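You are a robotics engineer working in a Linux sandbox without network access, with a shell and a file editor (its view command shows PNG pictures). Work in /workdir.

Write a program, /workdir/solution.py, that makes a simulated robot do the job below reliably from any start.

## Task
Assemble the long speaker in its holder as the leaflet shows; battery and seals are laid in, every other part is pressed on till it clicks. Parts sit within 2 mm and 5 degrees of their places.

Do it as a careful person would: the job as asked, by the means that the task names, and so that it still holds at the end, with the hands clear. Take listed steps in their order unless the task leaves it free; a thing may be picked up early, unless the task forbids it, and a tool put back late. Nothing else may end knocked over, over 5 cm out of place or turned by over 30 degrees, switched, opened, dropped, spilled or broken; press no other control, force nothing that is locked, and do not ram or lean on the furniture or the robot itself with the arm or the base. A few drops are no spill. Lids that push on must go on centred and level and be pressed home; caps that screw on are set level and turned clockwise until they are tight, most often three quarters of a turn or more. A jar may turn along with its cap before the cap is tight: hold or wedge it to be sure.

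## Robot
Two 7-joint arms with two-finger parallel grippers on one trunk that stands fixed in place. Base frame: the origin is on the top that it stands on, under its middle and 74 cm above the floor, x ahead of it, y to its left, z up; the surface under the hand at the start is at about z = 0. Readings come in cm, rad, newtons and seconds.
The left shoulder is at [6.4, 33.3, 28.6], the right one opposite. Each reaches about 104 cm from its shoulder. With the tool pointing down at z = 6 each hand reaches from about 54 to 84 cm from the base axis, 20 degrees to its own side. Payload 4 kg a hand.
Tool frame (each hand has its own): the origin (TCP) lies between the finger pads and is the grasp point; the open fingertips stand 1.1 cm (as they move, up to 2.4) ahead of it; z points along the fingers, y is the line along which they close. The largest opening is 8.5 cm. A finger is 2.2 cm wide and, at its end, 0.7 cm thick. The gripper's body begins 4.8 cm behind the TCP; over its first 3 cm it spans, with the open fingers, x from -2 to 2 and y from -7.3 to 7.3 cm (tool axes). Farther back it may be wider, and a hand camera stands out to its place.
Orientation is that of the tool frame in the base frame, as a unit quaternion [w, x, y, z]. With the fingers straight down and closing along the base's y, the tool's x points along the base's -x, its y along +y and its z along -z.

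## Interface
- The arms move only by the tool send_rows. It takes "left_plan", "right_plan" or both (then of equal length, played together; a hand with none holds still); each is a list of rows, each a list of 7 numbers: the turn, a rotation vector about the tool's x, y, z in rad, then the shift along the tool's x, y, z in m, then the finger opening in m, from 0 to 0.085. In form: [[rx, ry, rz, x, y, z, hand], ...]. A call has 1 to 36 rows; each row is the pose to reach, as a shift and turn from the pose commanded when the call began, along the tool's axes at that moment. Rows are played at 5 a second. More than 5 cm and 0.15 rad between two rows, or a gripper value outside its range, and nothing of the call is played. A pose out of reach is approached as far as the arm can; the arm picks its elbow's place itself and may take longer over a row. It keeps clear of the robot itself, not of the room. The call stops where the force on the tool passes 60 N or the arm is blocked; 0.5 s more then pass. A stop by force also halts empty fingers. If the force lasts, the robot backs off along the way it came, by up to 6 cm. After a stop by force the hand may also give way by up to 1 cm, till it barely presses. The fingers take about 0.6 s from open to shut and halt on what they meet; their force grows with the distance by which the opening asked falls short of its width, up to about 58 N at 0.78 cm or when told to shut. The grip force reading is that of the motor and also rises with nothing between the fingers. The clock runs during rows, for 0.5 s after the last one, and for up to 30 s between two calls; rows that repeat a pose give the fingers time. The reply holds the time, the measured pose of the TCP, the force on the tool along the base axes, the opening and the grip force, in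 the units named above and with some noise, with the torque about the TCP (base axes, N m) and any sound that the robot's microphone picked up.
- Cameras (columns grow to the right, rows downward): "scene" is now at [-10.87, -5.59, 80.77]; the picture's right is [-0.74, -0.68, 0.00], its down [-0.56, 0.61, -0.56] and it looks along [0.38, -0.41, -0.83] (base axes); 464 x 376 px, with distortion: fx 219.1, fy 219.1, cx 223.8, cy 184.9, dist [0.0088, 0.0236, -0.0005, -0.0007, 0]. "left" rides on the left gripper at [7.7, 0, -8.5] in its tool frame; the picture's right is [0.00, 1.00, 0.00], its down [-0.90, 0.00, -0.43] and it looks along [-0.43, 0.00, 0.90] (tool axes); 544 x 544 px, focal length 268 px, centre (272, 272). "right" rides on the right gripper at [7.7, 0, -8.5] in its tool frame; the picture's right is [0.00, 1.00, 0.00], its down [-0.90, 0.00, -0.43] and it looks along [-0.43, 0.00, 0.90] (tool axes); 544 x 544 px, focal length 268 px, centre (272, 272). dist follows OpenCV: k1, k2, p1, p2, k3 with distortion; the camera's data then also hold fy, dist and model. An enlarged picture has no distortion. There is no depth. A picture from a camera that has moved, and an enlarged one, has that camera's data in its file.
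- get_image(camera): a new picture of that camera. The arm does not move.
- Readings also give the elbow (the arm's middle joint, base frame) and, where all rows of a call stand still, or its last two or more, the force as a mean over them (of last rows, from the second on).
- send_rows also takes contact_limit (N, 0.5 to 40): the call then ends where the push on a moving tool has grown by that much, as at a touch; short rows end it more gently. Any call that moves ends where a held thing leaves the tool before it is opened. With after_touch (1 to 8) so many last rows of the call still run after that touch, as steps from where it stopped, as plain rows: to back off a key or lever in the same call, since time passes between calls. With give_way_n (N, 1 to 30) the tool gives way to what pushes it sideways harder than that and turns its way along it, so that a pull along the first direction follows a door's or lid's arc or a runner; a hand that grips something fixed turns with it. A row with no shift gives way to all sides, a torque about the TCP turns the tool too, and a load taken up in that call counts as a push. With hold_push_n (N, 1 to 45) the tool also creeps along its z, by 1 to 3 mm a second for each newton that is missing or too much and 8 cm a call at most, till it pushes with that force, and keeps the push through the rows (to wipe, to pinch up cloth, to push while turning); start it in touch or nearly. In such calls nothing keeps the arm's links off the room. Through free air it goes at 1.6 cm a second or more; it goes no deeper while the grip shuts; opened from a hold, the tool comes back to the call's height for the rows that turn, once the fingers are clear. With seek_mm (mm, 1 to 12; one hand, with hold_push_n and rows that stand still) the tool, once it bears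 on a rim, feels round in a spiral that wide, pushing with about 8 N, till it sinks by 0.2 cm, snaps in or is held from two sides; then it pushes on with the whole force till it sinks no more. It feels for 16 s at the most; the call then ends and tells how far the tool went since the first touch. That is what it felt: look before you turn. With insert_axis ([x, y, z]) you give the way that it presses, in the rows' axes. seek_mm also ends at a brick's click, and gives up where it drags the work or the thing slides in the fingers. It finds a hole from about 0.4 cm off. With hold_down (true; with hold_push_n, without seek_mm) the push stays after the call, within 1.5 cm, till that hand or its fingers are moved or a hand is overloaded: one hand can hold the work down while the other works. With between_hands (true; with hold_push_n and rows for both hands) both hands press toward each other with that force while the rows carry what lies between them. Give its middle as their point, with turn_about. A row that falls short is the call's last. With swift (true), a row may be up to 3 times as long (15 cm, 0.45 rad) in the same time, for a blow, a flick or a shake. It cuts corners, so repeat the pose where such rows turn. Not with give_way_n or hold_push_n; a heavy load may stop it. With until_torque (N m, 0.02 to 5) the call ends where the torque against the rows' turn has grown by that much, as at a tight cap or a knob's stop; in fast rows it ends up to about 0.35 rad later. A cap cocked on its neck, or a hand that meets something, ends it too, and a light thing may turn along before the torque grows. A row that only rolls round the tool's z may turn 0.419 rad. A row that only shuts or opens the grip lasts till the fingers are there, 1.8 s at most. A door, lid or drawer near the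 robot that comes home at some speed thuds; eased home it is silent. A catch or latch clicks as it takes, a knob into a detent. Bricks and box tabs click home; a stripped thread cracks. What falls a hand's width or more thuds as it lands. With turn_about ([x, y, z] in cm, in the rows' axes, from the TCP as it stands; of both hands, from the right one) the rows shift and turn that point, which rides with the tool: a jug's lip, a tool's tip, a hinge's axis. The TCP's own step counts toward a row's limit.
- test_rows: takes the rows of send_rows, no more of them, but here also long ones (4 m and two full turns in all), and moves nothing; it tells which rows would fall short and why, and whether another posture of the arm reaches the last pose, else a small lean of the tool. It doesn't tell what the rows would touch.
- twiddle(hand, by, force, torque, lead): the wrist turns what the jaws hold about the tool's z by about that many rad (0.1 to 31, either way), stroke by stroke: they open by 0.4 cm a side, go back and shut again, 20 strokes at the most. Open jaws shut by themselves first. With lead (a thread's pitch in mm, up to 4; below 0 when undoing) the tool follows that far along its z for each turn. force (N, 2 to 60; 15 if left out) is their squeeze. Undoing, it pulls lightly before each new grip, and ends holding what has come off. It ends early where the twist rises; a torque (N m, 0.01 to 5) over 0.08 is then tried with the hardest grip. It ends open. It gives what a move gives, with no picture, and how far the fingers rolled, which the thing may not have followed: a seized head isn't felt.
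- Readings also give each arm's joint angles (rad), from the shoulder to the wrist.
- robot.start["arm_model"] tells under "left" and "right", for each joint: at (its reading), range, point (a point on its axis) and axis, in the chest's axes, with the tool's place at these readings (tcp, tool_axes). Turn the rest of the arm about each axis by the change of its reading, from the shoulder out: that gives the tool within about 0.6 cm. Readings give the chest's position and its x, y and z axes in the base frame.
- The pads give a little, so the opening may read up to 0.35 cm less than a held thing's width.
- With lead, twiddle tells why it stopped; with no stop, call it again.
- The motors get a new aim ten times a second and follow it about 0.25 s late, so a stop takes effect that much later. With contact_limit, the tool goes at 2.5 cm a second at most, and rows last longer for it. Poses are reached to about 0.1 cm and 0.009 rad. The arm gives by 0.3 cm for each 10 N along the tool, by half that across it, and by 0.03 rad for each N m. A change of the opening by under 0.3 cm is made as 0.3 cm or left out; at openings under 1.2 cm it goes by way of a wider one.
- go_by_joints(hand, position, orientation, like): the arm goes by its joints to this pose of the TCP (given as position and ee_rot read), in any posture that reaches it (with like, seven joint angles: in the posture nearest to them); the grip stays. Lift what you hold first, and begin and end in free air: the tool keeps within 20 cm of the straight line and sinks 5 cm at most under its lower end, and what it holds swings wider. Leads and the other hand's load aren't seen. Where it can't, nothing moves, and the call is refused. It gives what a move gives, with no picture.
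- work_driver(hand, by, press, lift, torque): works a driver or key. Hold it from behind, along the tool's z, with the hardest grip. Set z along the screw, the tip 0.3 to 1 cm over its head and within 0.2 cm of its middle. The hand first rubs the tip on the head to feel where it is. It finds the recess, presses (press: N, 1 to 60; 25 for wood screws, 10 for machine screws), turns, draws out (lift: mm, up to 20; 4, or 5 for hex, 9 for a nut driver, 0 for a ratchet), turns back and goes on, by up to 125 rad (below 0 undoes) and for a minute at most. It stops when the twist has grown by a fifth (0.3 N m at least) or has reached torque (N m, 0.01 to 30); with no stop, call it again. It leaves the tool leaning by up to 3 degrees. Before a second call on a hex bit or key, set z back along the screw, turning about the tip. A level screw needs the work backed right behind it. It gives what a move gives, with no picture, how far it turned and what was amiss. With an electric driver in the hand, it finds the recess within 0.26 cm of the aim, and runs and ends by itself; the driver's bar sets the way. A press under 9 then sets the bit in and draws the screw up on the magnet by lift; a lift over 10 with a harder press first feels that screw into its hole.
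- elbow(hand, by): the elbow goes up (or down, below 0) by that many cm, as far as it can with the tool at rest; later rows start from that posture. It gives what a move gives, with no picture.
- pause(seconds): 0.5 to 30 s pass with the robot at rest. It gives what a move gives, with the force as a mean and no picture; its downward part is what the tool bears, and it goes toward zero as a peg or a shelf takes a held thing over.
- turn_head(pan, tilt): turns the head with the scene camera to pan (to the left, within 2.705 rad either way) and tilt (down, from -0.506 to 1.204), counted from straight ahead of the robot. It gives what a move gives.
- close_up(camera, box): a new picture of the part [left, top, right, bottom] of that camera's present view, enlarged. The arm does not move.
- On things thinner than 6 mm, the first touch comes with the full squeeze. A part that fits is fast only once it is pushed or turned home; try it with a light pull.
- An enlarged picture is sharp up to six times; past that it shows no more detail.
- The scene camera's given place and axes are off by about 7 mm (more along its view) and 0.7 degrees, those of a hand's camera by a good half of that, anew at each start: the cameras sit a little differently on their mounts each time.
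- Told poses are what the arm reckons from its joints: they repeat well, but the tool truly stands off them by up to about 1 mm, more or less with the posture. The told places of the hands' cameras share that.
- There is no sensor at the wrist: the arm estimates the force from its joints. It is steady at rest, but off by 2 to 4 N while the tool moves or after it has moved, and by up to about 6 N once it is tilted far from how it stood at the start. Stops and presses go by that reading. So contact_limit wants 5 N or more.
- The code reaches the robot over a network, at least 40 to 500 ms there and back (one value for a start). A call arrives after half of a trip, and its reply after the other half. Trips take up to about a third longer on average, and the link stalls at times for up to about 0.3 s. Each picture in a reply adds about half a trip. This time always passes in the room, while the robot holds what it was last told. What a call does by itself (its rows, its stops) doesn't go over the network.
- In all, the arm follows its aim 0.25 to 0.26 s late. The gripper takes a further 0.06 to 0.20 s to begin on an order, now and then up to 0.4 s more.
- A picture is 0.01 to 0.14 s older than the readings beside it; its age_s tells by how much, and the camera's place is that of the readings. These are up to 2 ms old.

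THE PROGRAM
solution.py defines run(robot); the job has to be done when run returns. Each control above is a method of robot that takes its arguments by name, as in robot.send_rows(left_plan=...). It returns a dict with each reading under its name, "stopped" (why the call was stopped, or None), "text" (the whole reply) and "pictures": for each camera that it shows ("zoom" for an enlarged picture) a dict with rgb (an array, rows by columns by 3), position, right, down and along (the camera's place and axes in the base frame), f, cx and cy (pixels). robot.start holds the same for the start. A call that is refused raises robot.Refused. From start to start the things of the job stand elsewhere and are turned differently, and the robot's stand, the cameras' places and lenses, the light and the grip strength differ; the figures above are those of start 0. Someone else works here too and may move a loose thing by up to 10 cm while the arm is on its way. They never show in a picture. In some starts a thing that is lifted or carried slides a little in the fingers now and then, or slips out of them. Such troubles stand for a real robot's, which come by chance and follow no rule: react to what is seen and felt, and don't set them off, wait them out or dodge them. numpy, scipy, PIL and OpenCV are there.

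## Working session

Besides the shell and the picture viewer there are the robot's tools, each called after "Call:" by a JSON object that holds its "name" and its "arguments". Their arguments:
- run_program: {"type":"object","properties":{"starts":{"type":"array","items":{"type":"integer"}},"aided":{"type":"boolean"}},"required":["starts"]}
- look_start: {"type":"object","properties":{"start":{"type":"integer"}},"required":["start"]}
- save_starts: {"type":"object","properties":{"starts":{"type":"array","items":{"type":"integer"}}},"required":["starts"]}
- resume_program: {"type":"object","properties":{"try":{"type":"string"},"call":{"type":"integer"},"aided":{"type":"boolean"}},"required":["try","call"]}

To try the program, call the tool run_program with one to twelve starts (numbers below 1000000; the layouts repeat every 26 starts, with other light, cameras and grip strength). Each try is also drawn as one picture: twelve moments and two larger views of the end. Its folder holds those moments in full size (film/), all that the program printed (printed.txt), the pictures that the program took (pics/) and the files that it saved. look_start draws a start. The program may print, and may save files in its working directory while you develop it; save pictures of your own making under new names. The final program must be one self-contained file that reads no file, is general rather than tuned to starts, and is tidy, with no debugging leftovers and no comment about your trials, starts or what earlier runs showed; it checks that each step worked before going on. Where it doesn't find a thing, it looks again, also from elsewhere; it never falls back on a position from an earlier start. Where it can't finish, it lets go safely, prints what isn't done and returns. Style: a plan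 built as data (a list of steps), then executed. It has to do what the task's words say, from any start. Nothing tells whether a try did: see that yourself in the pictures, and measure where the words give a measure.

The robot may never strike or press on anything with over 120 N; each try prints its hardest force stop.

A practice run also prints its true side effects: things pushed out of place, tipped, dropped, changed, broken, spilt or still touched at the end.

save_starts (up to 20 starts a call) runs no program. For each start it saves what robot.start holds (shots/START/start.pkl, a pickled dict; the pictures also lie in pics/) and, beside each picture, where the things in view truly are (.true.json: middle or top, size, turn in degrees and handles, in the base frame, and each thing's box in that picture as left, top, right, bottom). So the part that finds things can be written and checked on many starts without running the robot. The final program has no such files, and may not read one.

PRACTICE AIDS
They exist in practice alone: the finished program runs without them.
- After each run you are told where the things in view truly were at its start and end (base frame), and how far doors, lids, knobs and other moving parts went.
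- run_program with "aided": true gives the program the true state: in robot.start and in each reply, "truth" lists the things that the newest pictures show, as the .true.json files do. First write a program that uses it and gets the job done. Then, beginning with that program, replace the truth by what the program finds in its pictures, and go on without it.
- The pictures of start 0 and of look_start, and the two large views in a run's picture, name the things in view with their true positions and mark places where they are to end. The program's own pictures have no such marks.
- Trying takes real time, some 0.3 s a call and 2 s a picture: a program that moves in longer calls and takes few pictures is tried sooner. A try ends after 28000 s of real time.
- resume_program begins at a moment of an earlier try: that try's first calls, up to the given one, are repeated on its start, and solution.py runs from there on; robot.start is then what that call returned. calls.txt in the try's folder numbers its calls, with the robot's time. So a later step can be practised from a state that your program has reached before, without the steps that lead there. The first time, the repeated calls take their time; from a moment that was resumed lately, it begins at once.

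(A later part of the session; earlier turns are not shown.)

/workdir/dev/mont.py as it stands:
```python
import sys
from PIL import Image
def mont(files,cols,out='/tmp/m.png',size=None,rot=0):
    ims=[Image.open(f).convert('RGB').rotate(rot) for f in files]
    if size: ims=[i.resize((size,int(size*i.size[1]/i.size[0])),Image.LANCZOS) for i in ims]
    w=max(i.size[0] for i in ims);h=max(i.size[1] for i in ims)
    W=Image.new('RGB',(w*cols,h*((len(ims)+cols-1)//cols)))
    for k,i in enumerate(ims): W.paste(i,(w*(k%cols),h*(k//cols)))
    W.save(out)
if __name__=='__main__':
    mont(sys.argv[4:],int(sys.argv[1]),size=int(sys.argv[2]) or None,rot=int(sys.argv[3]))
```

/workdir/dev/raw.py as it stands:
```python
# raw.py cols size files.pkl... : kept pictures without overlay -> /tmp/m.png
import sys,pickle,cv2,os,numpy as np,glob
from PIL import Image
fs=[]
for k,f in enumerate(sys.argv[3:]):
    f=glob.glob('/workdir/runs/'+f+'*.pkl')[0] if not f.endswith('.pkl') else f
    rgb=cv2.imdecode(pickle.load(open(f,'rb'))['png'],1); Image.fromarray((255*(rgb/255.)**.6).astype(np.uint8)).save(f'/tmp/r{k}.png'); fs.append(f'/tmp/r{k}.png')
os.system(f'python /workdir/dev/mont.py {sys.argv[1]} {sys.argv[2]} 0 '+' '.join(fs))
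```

```bash
cd /workdir; n=$(grep -n "PERFORM first seal" runs/070_start114/log.txt | head -1 | cut -d: -f1); sed -n "$n,+135p" runs/070_start114/log.txt | grep -v SWING | cut -c1-175
```

```text
[281] PERFORM first seal real 644
[282]    r follow swing [ 28.86 -40.29  13.77] F [ 1. -2.  1.] w 8.51 g 0.1 t 585.0 j3 0.05  
[283]    r swing_to swing_to [ 36.6  -39.95  17.56] F [-3. -1.  1.] w 8.51 g 0.1 t 599.6 j3 -0.04  
[284]    r follow swing [ 36.59 -39.95  17.55] F [-2.  0.  1.] w 8.51 g 0.2 t 600.7 j3 -0.04  
[285] FIND 053_align_shell match 0.57 [-0.082  0.197 -0.021  0.    -0.    -0.003] at [ 29.09 -39.93  -0.02] -90
[285] INSTALL first seal
[285] choose took 25.4
[285] INSPECT seal [ 52.8 -68.7   0.2] tilt 0 right lean 0 w 0.7 low -0.06 gcost 0.0 cost 1.0 close [-0.5   0.87  0.  ]
[286]    r follow swing [ 36.59 -39.93  17.53] F [-2.  0.  1.] w 3.15 g 0.1 t 615.1 j3 -0.04  
[287]    r swing_to swing_to [ 51.84 -67.03  11.31] F [-1. -2.  3.] w 3.15 g 0.0 t 618.7 j3 -0.04  
[288]    r follow swing [ 51.9  -67.05   6.92] F [-0.  0.  1.] w 3.15 g 0.1 t 620.0 j3 -0.04  
[289] LOCATE 054_inspect_seal match 0.84 [-0.267 -0.269 -0.011 -0.    -0.001 -0.   ] at [ 53.21 -68.8   -0.01] 120
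[290]    r follow take [ 52.32 -67.14   3.35] F [-1. -1.  0.] w 1.37 g 0.0 t 623.1 j3 -0.04  
[291]    r follow take [ 52.25 -67.21   2.41] F [-1. -2.  2.] w 1.37 g 0.2 t 624.6 j3 -0.05  
[292]    r set_opening take [ 52.26 -67.21   2.42] F [-1. -2.  2.] w 0.59 g 51.0 t 626.1 j3 -0.05  
[293] FIT  sight_held match 0.77 [-0.019  0.008 -0.001  0.     0.004 -0.003]
[293] FIND 055_sight_held_seal match 0.78 [-0.022  0.004 -0.011  0.002  0.008 -0.003] at [ 53.22 -68.82  -0.01] 120
[294]    r follow fetch [ 52.24 -67.19   3.91] F [-1. -2.  2.] w 0.59 g 52.0 t 628.0 j3 -0.05  
[295]    r follow glide [ 43.6  -55.33   6.48] F [-0. -0.  1.] w 0.59 g 51.5 t 631.9 j3 0.20  
[296]    r follow glide [ 33.39 -41.12   9.92] F [-0. -2.  2.] w 0.59 g 51.6 t 636.0 j3 0.62  
[297]    r lift_elbow lift_elbow [ 33.39 -41.12   9.92] F [-0.  0.  2.] w 0.59 g 51.4 t 637.4 j3 0.43  
[298]    r follow glide [ 29.06 -35.18   9.95] F [ 0. -2.  2.] w 0.59 g 51.9 t 639.6 j3 0.58  
[299] FIT  sight_held match 0.74 [ 0.012 -0.012  0.018 -0.001  0.007  0.003]
[299] FIND 056_sight_held_seal match 0.74 [ 0.013 -0.009  0.021 -0.001  0.006  0.001] at [ 29.04 -33.33   7.55] -90
[300] FIND 057_sight_shell_shell match 0.63 [ 0.    -0.301 -0.008 -0.001  0.001 -0.002] at [ 28.79 -39.93  -0.01] -90
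[300] LOWER [ 28.82 -35.19   8.07]
[301]    r follow lower [ 28.77 -35.2    9.96] F [-1. -0.  0.] w 0.59 g 51.4 t 642.9 j3 0.58  
[302]    r follow lower [ 28.83 -35.21  10.27] F [-1. -2.  1.] w 0.59 g 51.0 t 643.8 j3 0.58  
[303]    r follow lower [ 28.88 -35.22   8.06] F [-1. -2.  3.] w 0.59 g 51.5 t 647.9 j3 0.47  stopped in row 17 (right hand): TOUCH
[304]    r set_opening let_go [ 28.85 -35.21   8.05] F [-3. -2.  3.] w 1.41 g 0.0 t 649.2 j3 0.47  
[305]    r follow let_go [ 28.85 -35.24  12.16] F [ 0. -0.  2.] w 1.41 g 0.1 t 651.7 j3 0.64  
[306]    r follow swing [ 28.8  -35.21  13.75] F [-0. -1.  2.] w 3.4 g 0.1 t 654.9 j3 0.67  
[307]    r swing_to swing_to [ 28.6  -33.94  12.58] F [-1. -0.  1.] w 3.4 g 0.1 t 661.2 j3 0.06  
[308]    r follow swing [ 28.58 -33.94  12.57] F [-1. -0.  1.] w 3.4 g 0.1 t 662.3 j3 0.06  
[309]    r follow wipe [ 28.98 -33.08   9.2 ] F [ 1. -2.  2.] w 0.0 g 42.2 t 664.1 j3 0.04  
[310]    r follow wipe [ 29.69 -33.49   8.36] F [-0. -0.  2.] w 0.0 g 42.2 t 669.2 j3 0.02  
[311]    r follow wipe [ 29.5  -33.54   8.36] F [-2. -1. -0.] w 0.0 g 42.1 t 674.3 j3 0.01  
[312]    r follow wipe [ 29.   -33.13   9.25] F [-1. -2.  1.] w 0.0 g 42.6 t 677.0 j3 0.02  
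[313]    r follow press_home [ 28.63 -33.97   9.22] F [ 2. -0.  1.] w 3.4 g 0.0 t 678.3 j3 0.01  
[314]    r follow press_home [ 28.72 -33.93   8.21] F [ 0. -1.  2.] w 3.4 g 0.0 t 681.0 j3 -0.01  stopped in row 10 (right hand): TOUCH
[315]    r press press [ 28.66 -33.96   8.15] F [ 1. -1. 10.] w 3.44 g 1.4 t 682.0 j3 -0.00  
[316]    r press press [ 28.67 -33.96   8.14] F [-1. -0. 14.] w 3.4 g 0.8 t 683.1 j3 -0.00  
[317]    r press press [ 28.66 -33.94   8.29] F [-1.  0.  1.] w 3.4 g 0.1 t 684.2 j3 -0.01  
[318]    r follow press_home [ 28.63 -33.99   9.39] F [-1. -2.  2.] w 3.4 g 0.0 t 685.5 j3 0.01  
[319]    r follow press_home [ 28.56 -33.97  12.87] F [ 1. -2.  1.] w 3.4 g 0.0 t 687.0 j3 0.03  
[320]    r set_opening sight_seat [ 28.55 -33.97  12.85] F [ 1. -2.  1.] w 8.51 g 0.1 t 688.7 j3 0.03  
[321] FIND 058_sight_shell_shell match 0.63 [-0.136  0.16  -0.085 -0.     0.002  0.002] at [ 28.95 -39.79  -0.09] -90
[322] FIND 059_sight_seat_seal match 0.83 [ 0.126 -0.005  0.218 -0.006 -0.035  0.   ] at [ 28.94 -33.33   5.37] -90
[322] SEAT aside 0.13 above 0.29
[323]    r follow glide [ 28.79 -33.89  12.48] F [-0. -3.  2.] w 3.44 g 0.1 t 695.0 j3 0.02  
[324]    r follow wipe [ 29.16 -32.98   9.25] F [1. 0. 3.] w 0.0 g 43.1 t 697.0 j3 0.01  
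[325]    r follow wipe [ 29.76 -33.32   8.2 ] F [-1. -3.  1.] w 0.0 g 42.5 t 702.1 j3 -0.01  
[326]    r follow wipe [ 29.67 -33.42   8.26] F [-1. -2.  2.] w 0.0 g 42.1 t 707.2 j3 -0.02  
[327]    r follow wipe [ 29.14 -32.99   9.25] F [-0. -2.  0.] w 0.0 g 42.8 t 709.9 j3 -0.01  
[328]    r follow press_home [ 28.71 -33.86   9.18] F [-1. -0.  2.] w 3.4 g 0.1 t 711.1 j3 -0.02  
[329]    r follow press_home [ 28.8  -33.83   8.19] F [-1. -2.  4.] w 3.4 g 0.1 t 713.8 j3 -0.03  stopped in row 10 (right hand): TOUCH
[330]    r press press [ 28.78 -33.83   8.17] F [-0. -3.  8.] w 3.4 g 0.2 t 714.8 j3 -0.03  
[331]    r press press [ 28.77 -33.83   8.14] F [ 0. -1. 14.] w 3.4 g 1.6 t 715.9 j3 -0.03  
[332]    r press press [ 28.79 -33.83   8.24] F [-1. -0.  2.] w 3.4 g 0.2 t 717.0 j3 -0.03  
[333]    r follow press_home [ 28.76 -33.85   9.33] F [-1.  0.  1.] w 3.4 g 0.0 t 718.3 j3 -0.02  
[334]    r follow press_home [ 28.67 -33.82  12.88] F [-2. -2.  2.] w 3.4 g 0.1 t 719.8 j3 -0.01  
[335]    r set_opening sight_seat [ 28.67 -33.81  12.85] F [-2. -2.  1.] w 8.51 g 0.2 t 721.2 j3 -0.01  
[336] FIND 060_sight_shell_shell match 0.63 [-0.012  0.027 -0.07  -0.     0.001 -0.   ] at [ 28.97 -39.78  -0.07] -90
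[337] FIND 061_sight_seat_seal match 0.83 [ 0.125 -0.007  0.205 -0.006 -0.033 -0.   ] at [ 28.97 -33.31   5.37] -90
[337] SEAT aside 0.13 above 0.27
[338]    r follow glide [ 28.81 -33.82  12.49] F [-1. -0.  1.] w 3.44 g 0.1 t 727.8 j3 -0.01  
[339]    r follow wipe [ 29.16 -32.99   9.29] F [-1. -2.  2.] w 0.0 g 42.3 t 729.6 j3 -0.02  
[340]    r follow wipe [ 29.9  -33.33   8.21] F [-2. -2.  1.] w 0.0 g 42.4 t 734.7 j3 -0.03  
[341]    r follow wipe [ 29.7  -33.47   8.27] F [-3. -2.  0.] w 0.0 g 42.7 t 739.8 j3 -0.04  
[342]    r follow wipe [ 29.15 -32.96   9.18] F [ 0. -2.  2.] w 0.0 g 42.4 t 742.5 j3 -0.04  
[343]    r follow press_home [ 28.72 -33.78   9.18] F [-2. -0.  3.] w 3.4 g 0.0 t 743.7 j3 -0.04  
[344]    r follow press_home [ 28.86 -33.83   8.16] F [-0. -1.  3.] w 3.4 g 0.0 t 746.4 j3 -0.06  stopped in row 10 (right hand): TOUCH
[345]    r press press [ 28.84 -33.83   8.14] F [ 1. -2.  8.] w 3.4 g 0.1 t 747.5 j3 -0.06  
[346]    r press press [ 28.83 -33.84   8.12] F [ 1. -0. 14.] w 3.44 g 1.5 t 748.6 j3 -0.06  
[347]    r press press [ 28.83 -33.88   8.25] F [-1. -2.  3.] w 3.4 g 0.0 t 749.7 j3 -0.06  
[348]    r follow press_home [ 28.77 -33.85   9.31] F [-1. -1.  2.] w 3.4 g 0.0 t 751.0 j3 -0.05  
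[349]    r follow press_home [ 28.74 -33.89  12.89] F [-2. -1.  2.] w 3.4 g 0.1 t 752.5 j3 -0.04  
[350]    r set_opening sight_seat [ 28.74 -33.89  12.86] F [-2. -1.  2.] w 8.51 g 0.1 t 754.0 j3 -0.04  
[351] FIND 062_sight_shell_shell match 0.63 [-0.001 -0.021 -0.06  -0.     0.001 -0.   ] at [ 28.95 -39.78  -0.06] -90
[352] FIND 063_sight_seat_seal match 0.83 [ 0.136 -0.003  0.2   -0.005 -0.03  -0.   ] at [ 28.95 -33.32   5.38] -90
[352] SEAT aside 0.14 above 0.26
[352] TROUBLE it lies askew
[352] RECOVER 
[353]    r set_opening free_hand [ 28.72 -33.86  12.87] F [-1. -1.  2.] w 8.51 g 0.1 t 757.4 j3 -0.04  
[354]    r follow free_hand [ 28.72 -33.86  14.99] F [-1. -3.  2.] w 8.51 g 0.0 t 759.1 j3 -0.04  
[355]    r swing_to swing_to [ 36.55 -39.94  17.49] F [-0. -2.  2.] w 8.51 g 0.1 t 762.6 j3 -0.04  
[356]    r follow swing [ 36.6  -40.04  17.6 ] F [-1. -2.  1.] w 8.51 g 0.2 t 763.7 j3 -0.04  
[357] FIND 064_align_shell match 0.60 [ 0.171  0.133 -0.021  0.    -0.    -0.   ] at [ 29.09 -39.95  -0.02] -90
[357] CHANGES 065_changes 11208
[358] RECOG 066_recognise_seal match 0.00 at [ 27.91 -31.17   1.7 ] 0
[358] IDENT 067_identify_seal match 0.40 at [ 29.05 -33.81   6.18] up [ 0.3  -0.22  0.93] tilt 22 28s
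[358] RECOG 068_recognise_seal match 0.00 at [ 28.03 -32.33   5.  ] 0
[358] IDENT 069_identify_seal match 0.80 at [ 29.06 -33.41   5.45] up [ 0. -0.  1.] tilt 0 32s
[358] INSTALL first seal
[358] choose took 7.1
[358] INSPECT seal [ 29.1 -33.4   5.4] tilt 0 right lean -5 w 0.7 low -0.06 gcost 0.0 cost 6.7 close [-0.97 -0.24  0.  ]
[359]    r follow swing [ 36.58 -40.02  17.55] F [-1. -1.  2.] w 5.0 g 0.0 t 791.4 j3 -0.04  
[360]    r swing_to swing_to [ 30.86 -32.99  12.19] F [-0. -1.  2.] w 5.0 g 0.1 t 797.5 j3 0.03  
[361]    r follow swing [ 30.92 -33.07  12.18] F [ 0. -1.  2.] w 5.0 g 0.1 t 798.6 j3 0.02  
[362] FIND 070_align_shell match 0.60 [-0.123 -0.201 -0.009  0.     0.     0.   ] at [ 28.89 -39.83  -0.01] -90
[363]    r follow take [ 30.68 -32.95   8.66] F [1. 1. 2.] w 1.33 g 0.0 t 802.5 j3 0.04  
[364]    r follow take [ 30.73 -32.93   7.74] F [-0. -2.  3.] w 1.33 g 0.3 t 803.9 j3 0.04  
[365]    r set_opening take [ 30.94 -32.99   8.13] F [-1. -2.  3.] w 0.0 g 40.2 t 806.0 j3 0.03  stopped in row 2 (right hand): the held thing left the tool
[365] TROUBLE it is not between the fingers
[365] RECOVER 
[366]    r set_opening free_hand [ 30.95 -33.01   8.14] F [-1. -0.  6.] w 0.18 g 0.1 t 807.5 j3 0.03  
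[367]    r follow free_hand [ 30.98 -33.05  12.68] F [-1. -0.  3.] w 0.18 g 0.0 t 810.2 j3 0.00  
[368]    r follow swing [ 30.96 -33.05  12.67] F [-1. -0.  3.] w 8.47 g 0.0 t 811.9 j3 0.00  
[369]    r swing_to swing_to [ 36.46 -39.95  17.57] F [-2. -1.  1.] w 8.47 g 0.1 t 817.9 j3 -0.06  
[370]    r follow swing [ 36.61 -39.95  17.56] F [-2. -2.  2.] w 8.47 g 0.1 t 819.0 j3 -0.06  
[371] FIND 071_align_shell match 0.62 [ 0.137  0.231 -0.032  0.    -0.    -0.002] at [ 29.12 -39.96  -0.03] -90
[371] CHANGES 072_changes 9295
[372] RECOG 073_recognise_seal match 0.00 at [ 30.08 -33.26   1.7 ] 0
[372] IDENT 074_identify_seal match 0.79 at [ 29.13 -33.42   5.45] up [0. 0. 1.] tilt 0 17s
[372] RECOG 075_recognise_seal match 0.00 at [ 29.92 -34.13   5.  ] 0
[372] IDENT 076_identify_seal match 0.79 at [ 29.13 -33.42   5.45] up [-0.  0.  1.] tilt 0 34s
[372] INSTALL first seal
[372] choose took 9.8
[372] INSPECT seal [ 29.1 -33.4   5.5] tilt 0 right lean 5 w 0.7 low -0.06 gcost 0.0 cost 8.7 close [0.99 0.17 0.  ]
[373]    r follow swing [ 36.61 -39.96  17.57] F [-2. -2.  2.] w 5.0 g 0.1 t 848.0 j3 -0.06  
[374]    r swing_to swing_to [ 30.88 -33.21  12.18] F [-1. -1.  3.] w 5.0 g 0.0 t 862.9 j3 0.03  
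[375]    r follow swing [ 30.96 -33.17  12.2 ] F [-1. -1.  2.] w 5.0 g 0.0 t 864.0 j3 0.03  
[376] FIND 077_align_shell match 0.60 [ 0.07  -0.141 -0.007  0.    -0.    -0.004] at [ 28.98 -40.03  -0.01] -90
[377]    r follow take [ 30.89 -33.24   8.67] F [ 1. -0.  4.] w 1.41 g 0.3 t 867.8 j3 0.05  
[378]    r follow take [ 30.85 -33.32   7.71] F [-0. -1.  4.] w 1.41 g 0.0 t 869.3 j3 0.04  
[379]    r set_opening take [ 30.7  -33.26   7.77] F [-3. -1.  5.] w 0.67 g 52.3 t 870.8 j3 0.05  
[380] FIT  sight_held match 0.78 [-0.109  0.091  0.026 -0.001  0.001 -0.01 ]
[380] FIND 078_sight_held_seal match 0.78 [-0.108  0.093  0.033 -0.003 -0.    -0.007] at [ 28.89 -33.42   5.28] 9
[381]    r follow fetch [ 30.63 -33.23   9.18] F [-4. -0. -2.] w 0.67 g 52.6 t 872.6 j3 0.05  
```

```bash
cd /workdir; n=$(grep -n "^\[381\]" runs/070_start114/log.txt | head -1 | cut -d: -f1); sed -n "$n,+62p" runs/070_start114/log.txt | grep -v SWING | cut -c1-165; python dev/raw.py 4 400 070_start114/059 070_start114/063 070_start114/069 070_start114/076 070_start114/078 070_start114/079 070_start114/080 070_start114/082; grep -h "SEAT aside" runs/070_*/log.txt runs/064_*/log.txt runs/060_*/log.txt | awk '{print $6}' | sort -n | uniq -c | tr '\n' ';'
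```

```text
[381]    r follow fetch [ 30.63 -33.23   9.18] F [-4. -0. -2.] w 0.67 g 52.6 t 872.6 j3 0.05  
[382]    r follow glide [ 30.86 -33.58  10.18] F [-1. -0.  0.] w 0.63 g 51.8 t 874.8 j3 0.01  
[383] FIT  sight_held match 0.76 [-0.012 -0.061 -0.125 -0.008 -0.043  0.016]
[383] FIND 079_sight_held_seal match 0.75 [-0.025 -0.084 -0.184 -0.009 -0.033  0.008] at [ 29.01 -33.55   7.45] 1
[384] FIND 080_sight_shell_shell match 0.22 [-0.56   0.586 -0.011 -0.     0.     0.001] at [ 29.56 -39.47  -0.01] -90
[384] TROUBLE the shell is not to be seen
[384] RECOVER 
[385]    r follow free_hand [ 30.92 -33.6   14.64] F [-0. -1. -1.] w 0.63 g 51.7 t 879.5 j3 -0.01  
[385] LAY_DOWN [ 40.7 -35.9   0.1] tilt 3
[386]    r follow glide [ 42.3  -36.89   7.43] F [-11.   1.  52.] w 0.15 g 45.0 t 884.5 j3 -0.14  
[387]    r follow swing [ 42.02 -36.89   8.36] F [-2. -3.  1.] w 0.0 g 41.1 t 885.9 j3 -0.17  stopped in row 3 (right hand): the held thing left the tool
[387] TROUBLE it is not between the fingers
[387] RECOVER 
[388]    r set_opening free_hand [ 42.03 -36.89   8.36] F [-2. -3.  1.] w 0.18 g 0.0 t 887.4 j3 -0.17  
[389]    r follow free_hand [ 42.01 -36.92  12.91] F [-2. -2.  1.] w 0.18 g 0.0 t 890.1 j3 -0.21  
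[390]    r follow swing [ 42.01 -36.9   12.91] F [-2. -2.  1.] w 8.51 g 0.0 t 891.8 j3 -0.21  
[391]    r swing_to swing_to [ 36.51 -39.92  17.42] F [-1. -3.  2.] w 8.51 g 0.0 t 905.2 j3 -0.02  
[392]    r follow swing [ 36.61 -39.98  17.51] F [-1. -0.  2.] w 8.51 g 0.0 t 906.3 j3 -0.02  
[393] FIND 081_align_shell match 0.24 [-0.068  0.153 -0.012 -0.     0.     0.002] at [ 29.13 -39.96  -0.01] -90
[393] CHANGES 082_changes 91121
[394] RECOG 083_recognise_seal match 0.00 at [ 29.31 -43.36   1.7 ] 0
[394] IDENT 084_identify_seal match 0.00 at [ 29.31 -43.36   1.9 ] up [0. 0. 1.] tilt 0 25s
[394] RECOG 085_recognise_seal match 0.00 at [ 29.25 -42.91   5.  ] 0
[394] IDENT 086_identify_seal match 0.00 at [ 29.25 -42.91   5.2 ] up [0. 0. 1.] tilt 0 29s
[395]    r swing_to swing_to [ 31.71 -40.98  37.95] F [-0. -3.  2.] w 8.51 g 0.0 t 946.5 j3 -0.00  
[396]    r follow swing [ 31.78 -40.98  38.01] F [ 1. -2.  3.] w 8.51 g 0.0 t 947.6 j3 -0.00  
[400] ROUND 087_round right [ 32. -41.  38.]
[400] FIND 088_align_shell match 0.33 [ 0.229  0.004 -0.002 -0.     0.     0.003] at [ 28.98 -40.26  -0.  ] -90
[400]   seen seal 0.49@41.4,-37.3,0.0
[401]   seen seal 0.34@41.3,-37.4,0.0
[401] RECOG 089_recognise_seal match 0.41 at [ 41.51 -37.29   0.  ] 0
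[401] IDENT 090_identify_seal match 0.47 at [ 40.93 -37.22   1.49] up [0.59 0.12 0.8 ] tilt 37 16s
[402] RECOG 091_recognise_seal match 0.00 at [ 39.5  -41.92   0.  ] 0
[402] IDENT 092_identify_seal match 0.00 at [ 36.6  -40.41   2.2 ] up [0.98 0.13 0.16] tilt 81 17s
[403] RECOG 093_recognise_seal match 0.00 at [ 38.24 -47.53   0.  ] 0
[403] IDENT 094_identify_seal match 0.00 at [ 38.26 -47.03   1.59] up [ 0.58 -0.31  0.76] tilt 41 10s
[404]   seen seal 0.35@41.2,-37.4,0.0
[404] RECOG 095_recognise_seal match 0.41 at [ 41.5  -37.32   0.  ] 0
[404] IDENT 096_identify_seal match 0.49 at [ 40.9  -37.21   1.45] up [0.54 0.24 0.81] tilt 36 16s
[405]   seen seal 0.39@41.1,-37.3,0.0
[405] RECOG 097_recognise_seal match 0.42 at [ 41.48 -37.34   0.  ] 0
[405] IDENT 098_identify_seal match 0.51 at [ 41.   -37.22   1.61] up [0.64 0.16 0.75] tilt 42 25s
[405] INSTALL first seal
[405] choose took 1.3
[405] INSPECT seal [ 41.  -37.2   1.6] tilt 42 right lean 25 w 0.7 low -0.06 gcost 2.0 cost 13.4 close [0.24 0.91 0.32] -> spot [ 40.7 -35.9   0.7] tilt 19
[406]    r follow swing [ 31.79 -40.97  37.97] F [ 1. -2.  3.] w 5.03 g 0.1 t 991.1 j3 -0.00  
[407]    r swing_to swing_to [ 39.89 -33.79  24.95] F [-1.  1.  1.] w 5.03 g 0.2 t 998.1 j3 -0.03  
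[408]    r swing_to swing_to [ 39.95 -35.64  13.12] F [-2. -1.  2.] w 5.03 g 0.0 t 1005.1 j3 -0.02  
[409]    r follow swing [ 39.95 -35.66   8.65] F [-0. -2.  2.] w 5.03 g 0.0 t 1006.4 j3 0.13  
[410]   seen seal 0.25@44.4,-36.7,-0.0
[410] RECOG 099_recognise_seal match 0.33 at [ 44.84 -36.54   0.  ] 0
[410] IDENT 100_identify_seal match 0.00 at [ 41.36 -36.7    1.72] up [0.64 0.16 0.75] tilt 42 31s
[410] TROUBLE it is no longer where it was
[410] RECOVER 
[411]    r set_opening free_hand [ 40.01 -35.67   8.72] F [-1. -2.  2.] w 5.33 g 0.1 t 1019.5 j3 0.13  
[412]    r follow free_hand [ 39.99 -35.66  13.23] F [-1. -1.  2.] w 5.33 g 0.1 t 1022.2 j3 -0.04  
[413]    r follow swing [ 40.   -35.66  13.22] F [-1. -2.  2.] w 8.51 g 0.1 t 1023.7 j3 -0.04  
[414]    r swing_to swing_to [ 36.54 -39.98  17.61] F [ 0. -3. -0.] w 8.51 g 0.1 t 1027.1 j3 -0.03  
      2 -0.00;      3 0.00;      2 inf;      3 0.01;      6 0.02;      1 0.03;      2 0.04;      4 0.05;      5 0.06;      1 0.07;      3 0.08;     11 0.09;      4 0.10;      9 0.11;      7 0.12;      6 0.13;      2 0.14;      2 0.15;      1 0.16;      3 0.17;      3 0.18;      2 0.19;      6 0.20;      1 0.21;      2 0.22;      2 0.23;      1 0.25;      2 0.26;      1 0.27;      2 0.28;      1 0.29;
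```

View /tmp/m.png

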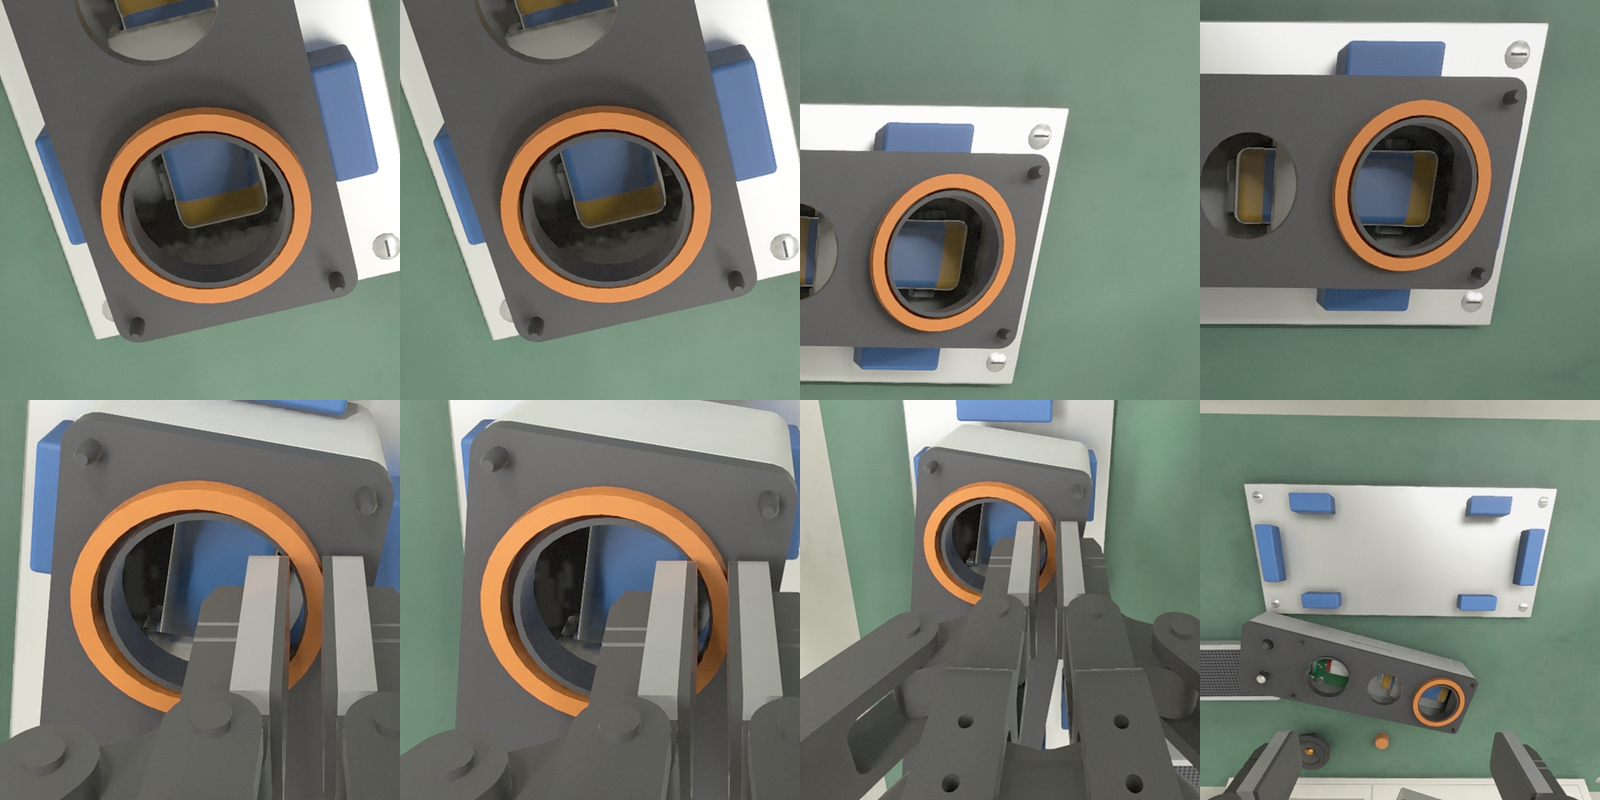

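```bash
cd /workdir; wc -l src/*.py; ls runs | tail -5
```

```text
   269 src/a_geom.py
   236 src/b_models.py
   191 src/c_vision.py
   231 src/d_arms.py
   298 src/e_room.py
   118 src/f_survey.py
   151 src/f_tumbled.py
   179 src/g_scene.py
   694 src/h_job.py
  2367 total
070_start111
070_start112
070_start113
070_start114
070_start115
```

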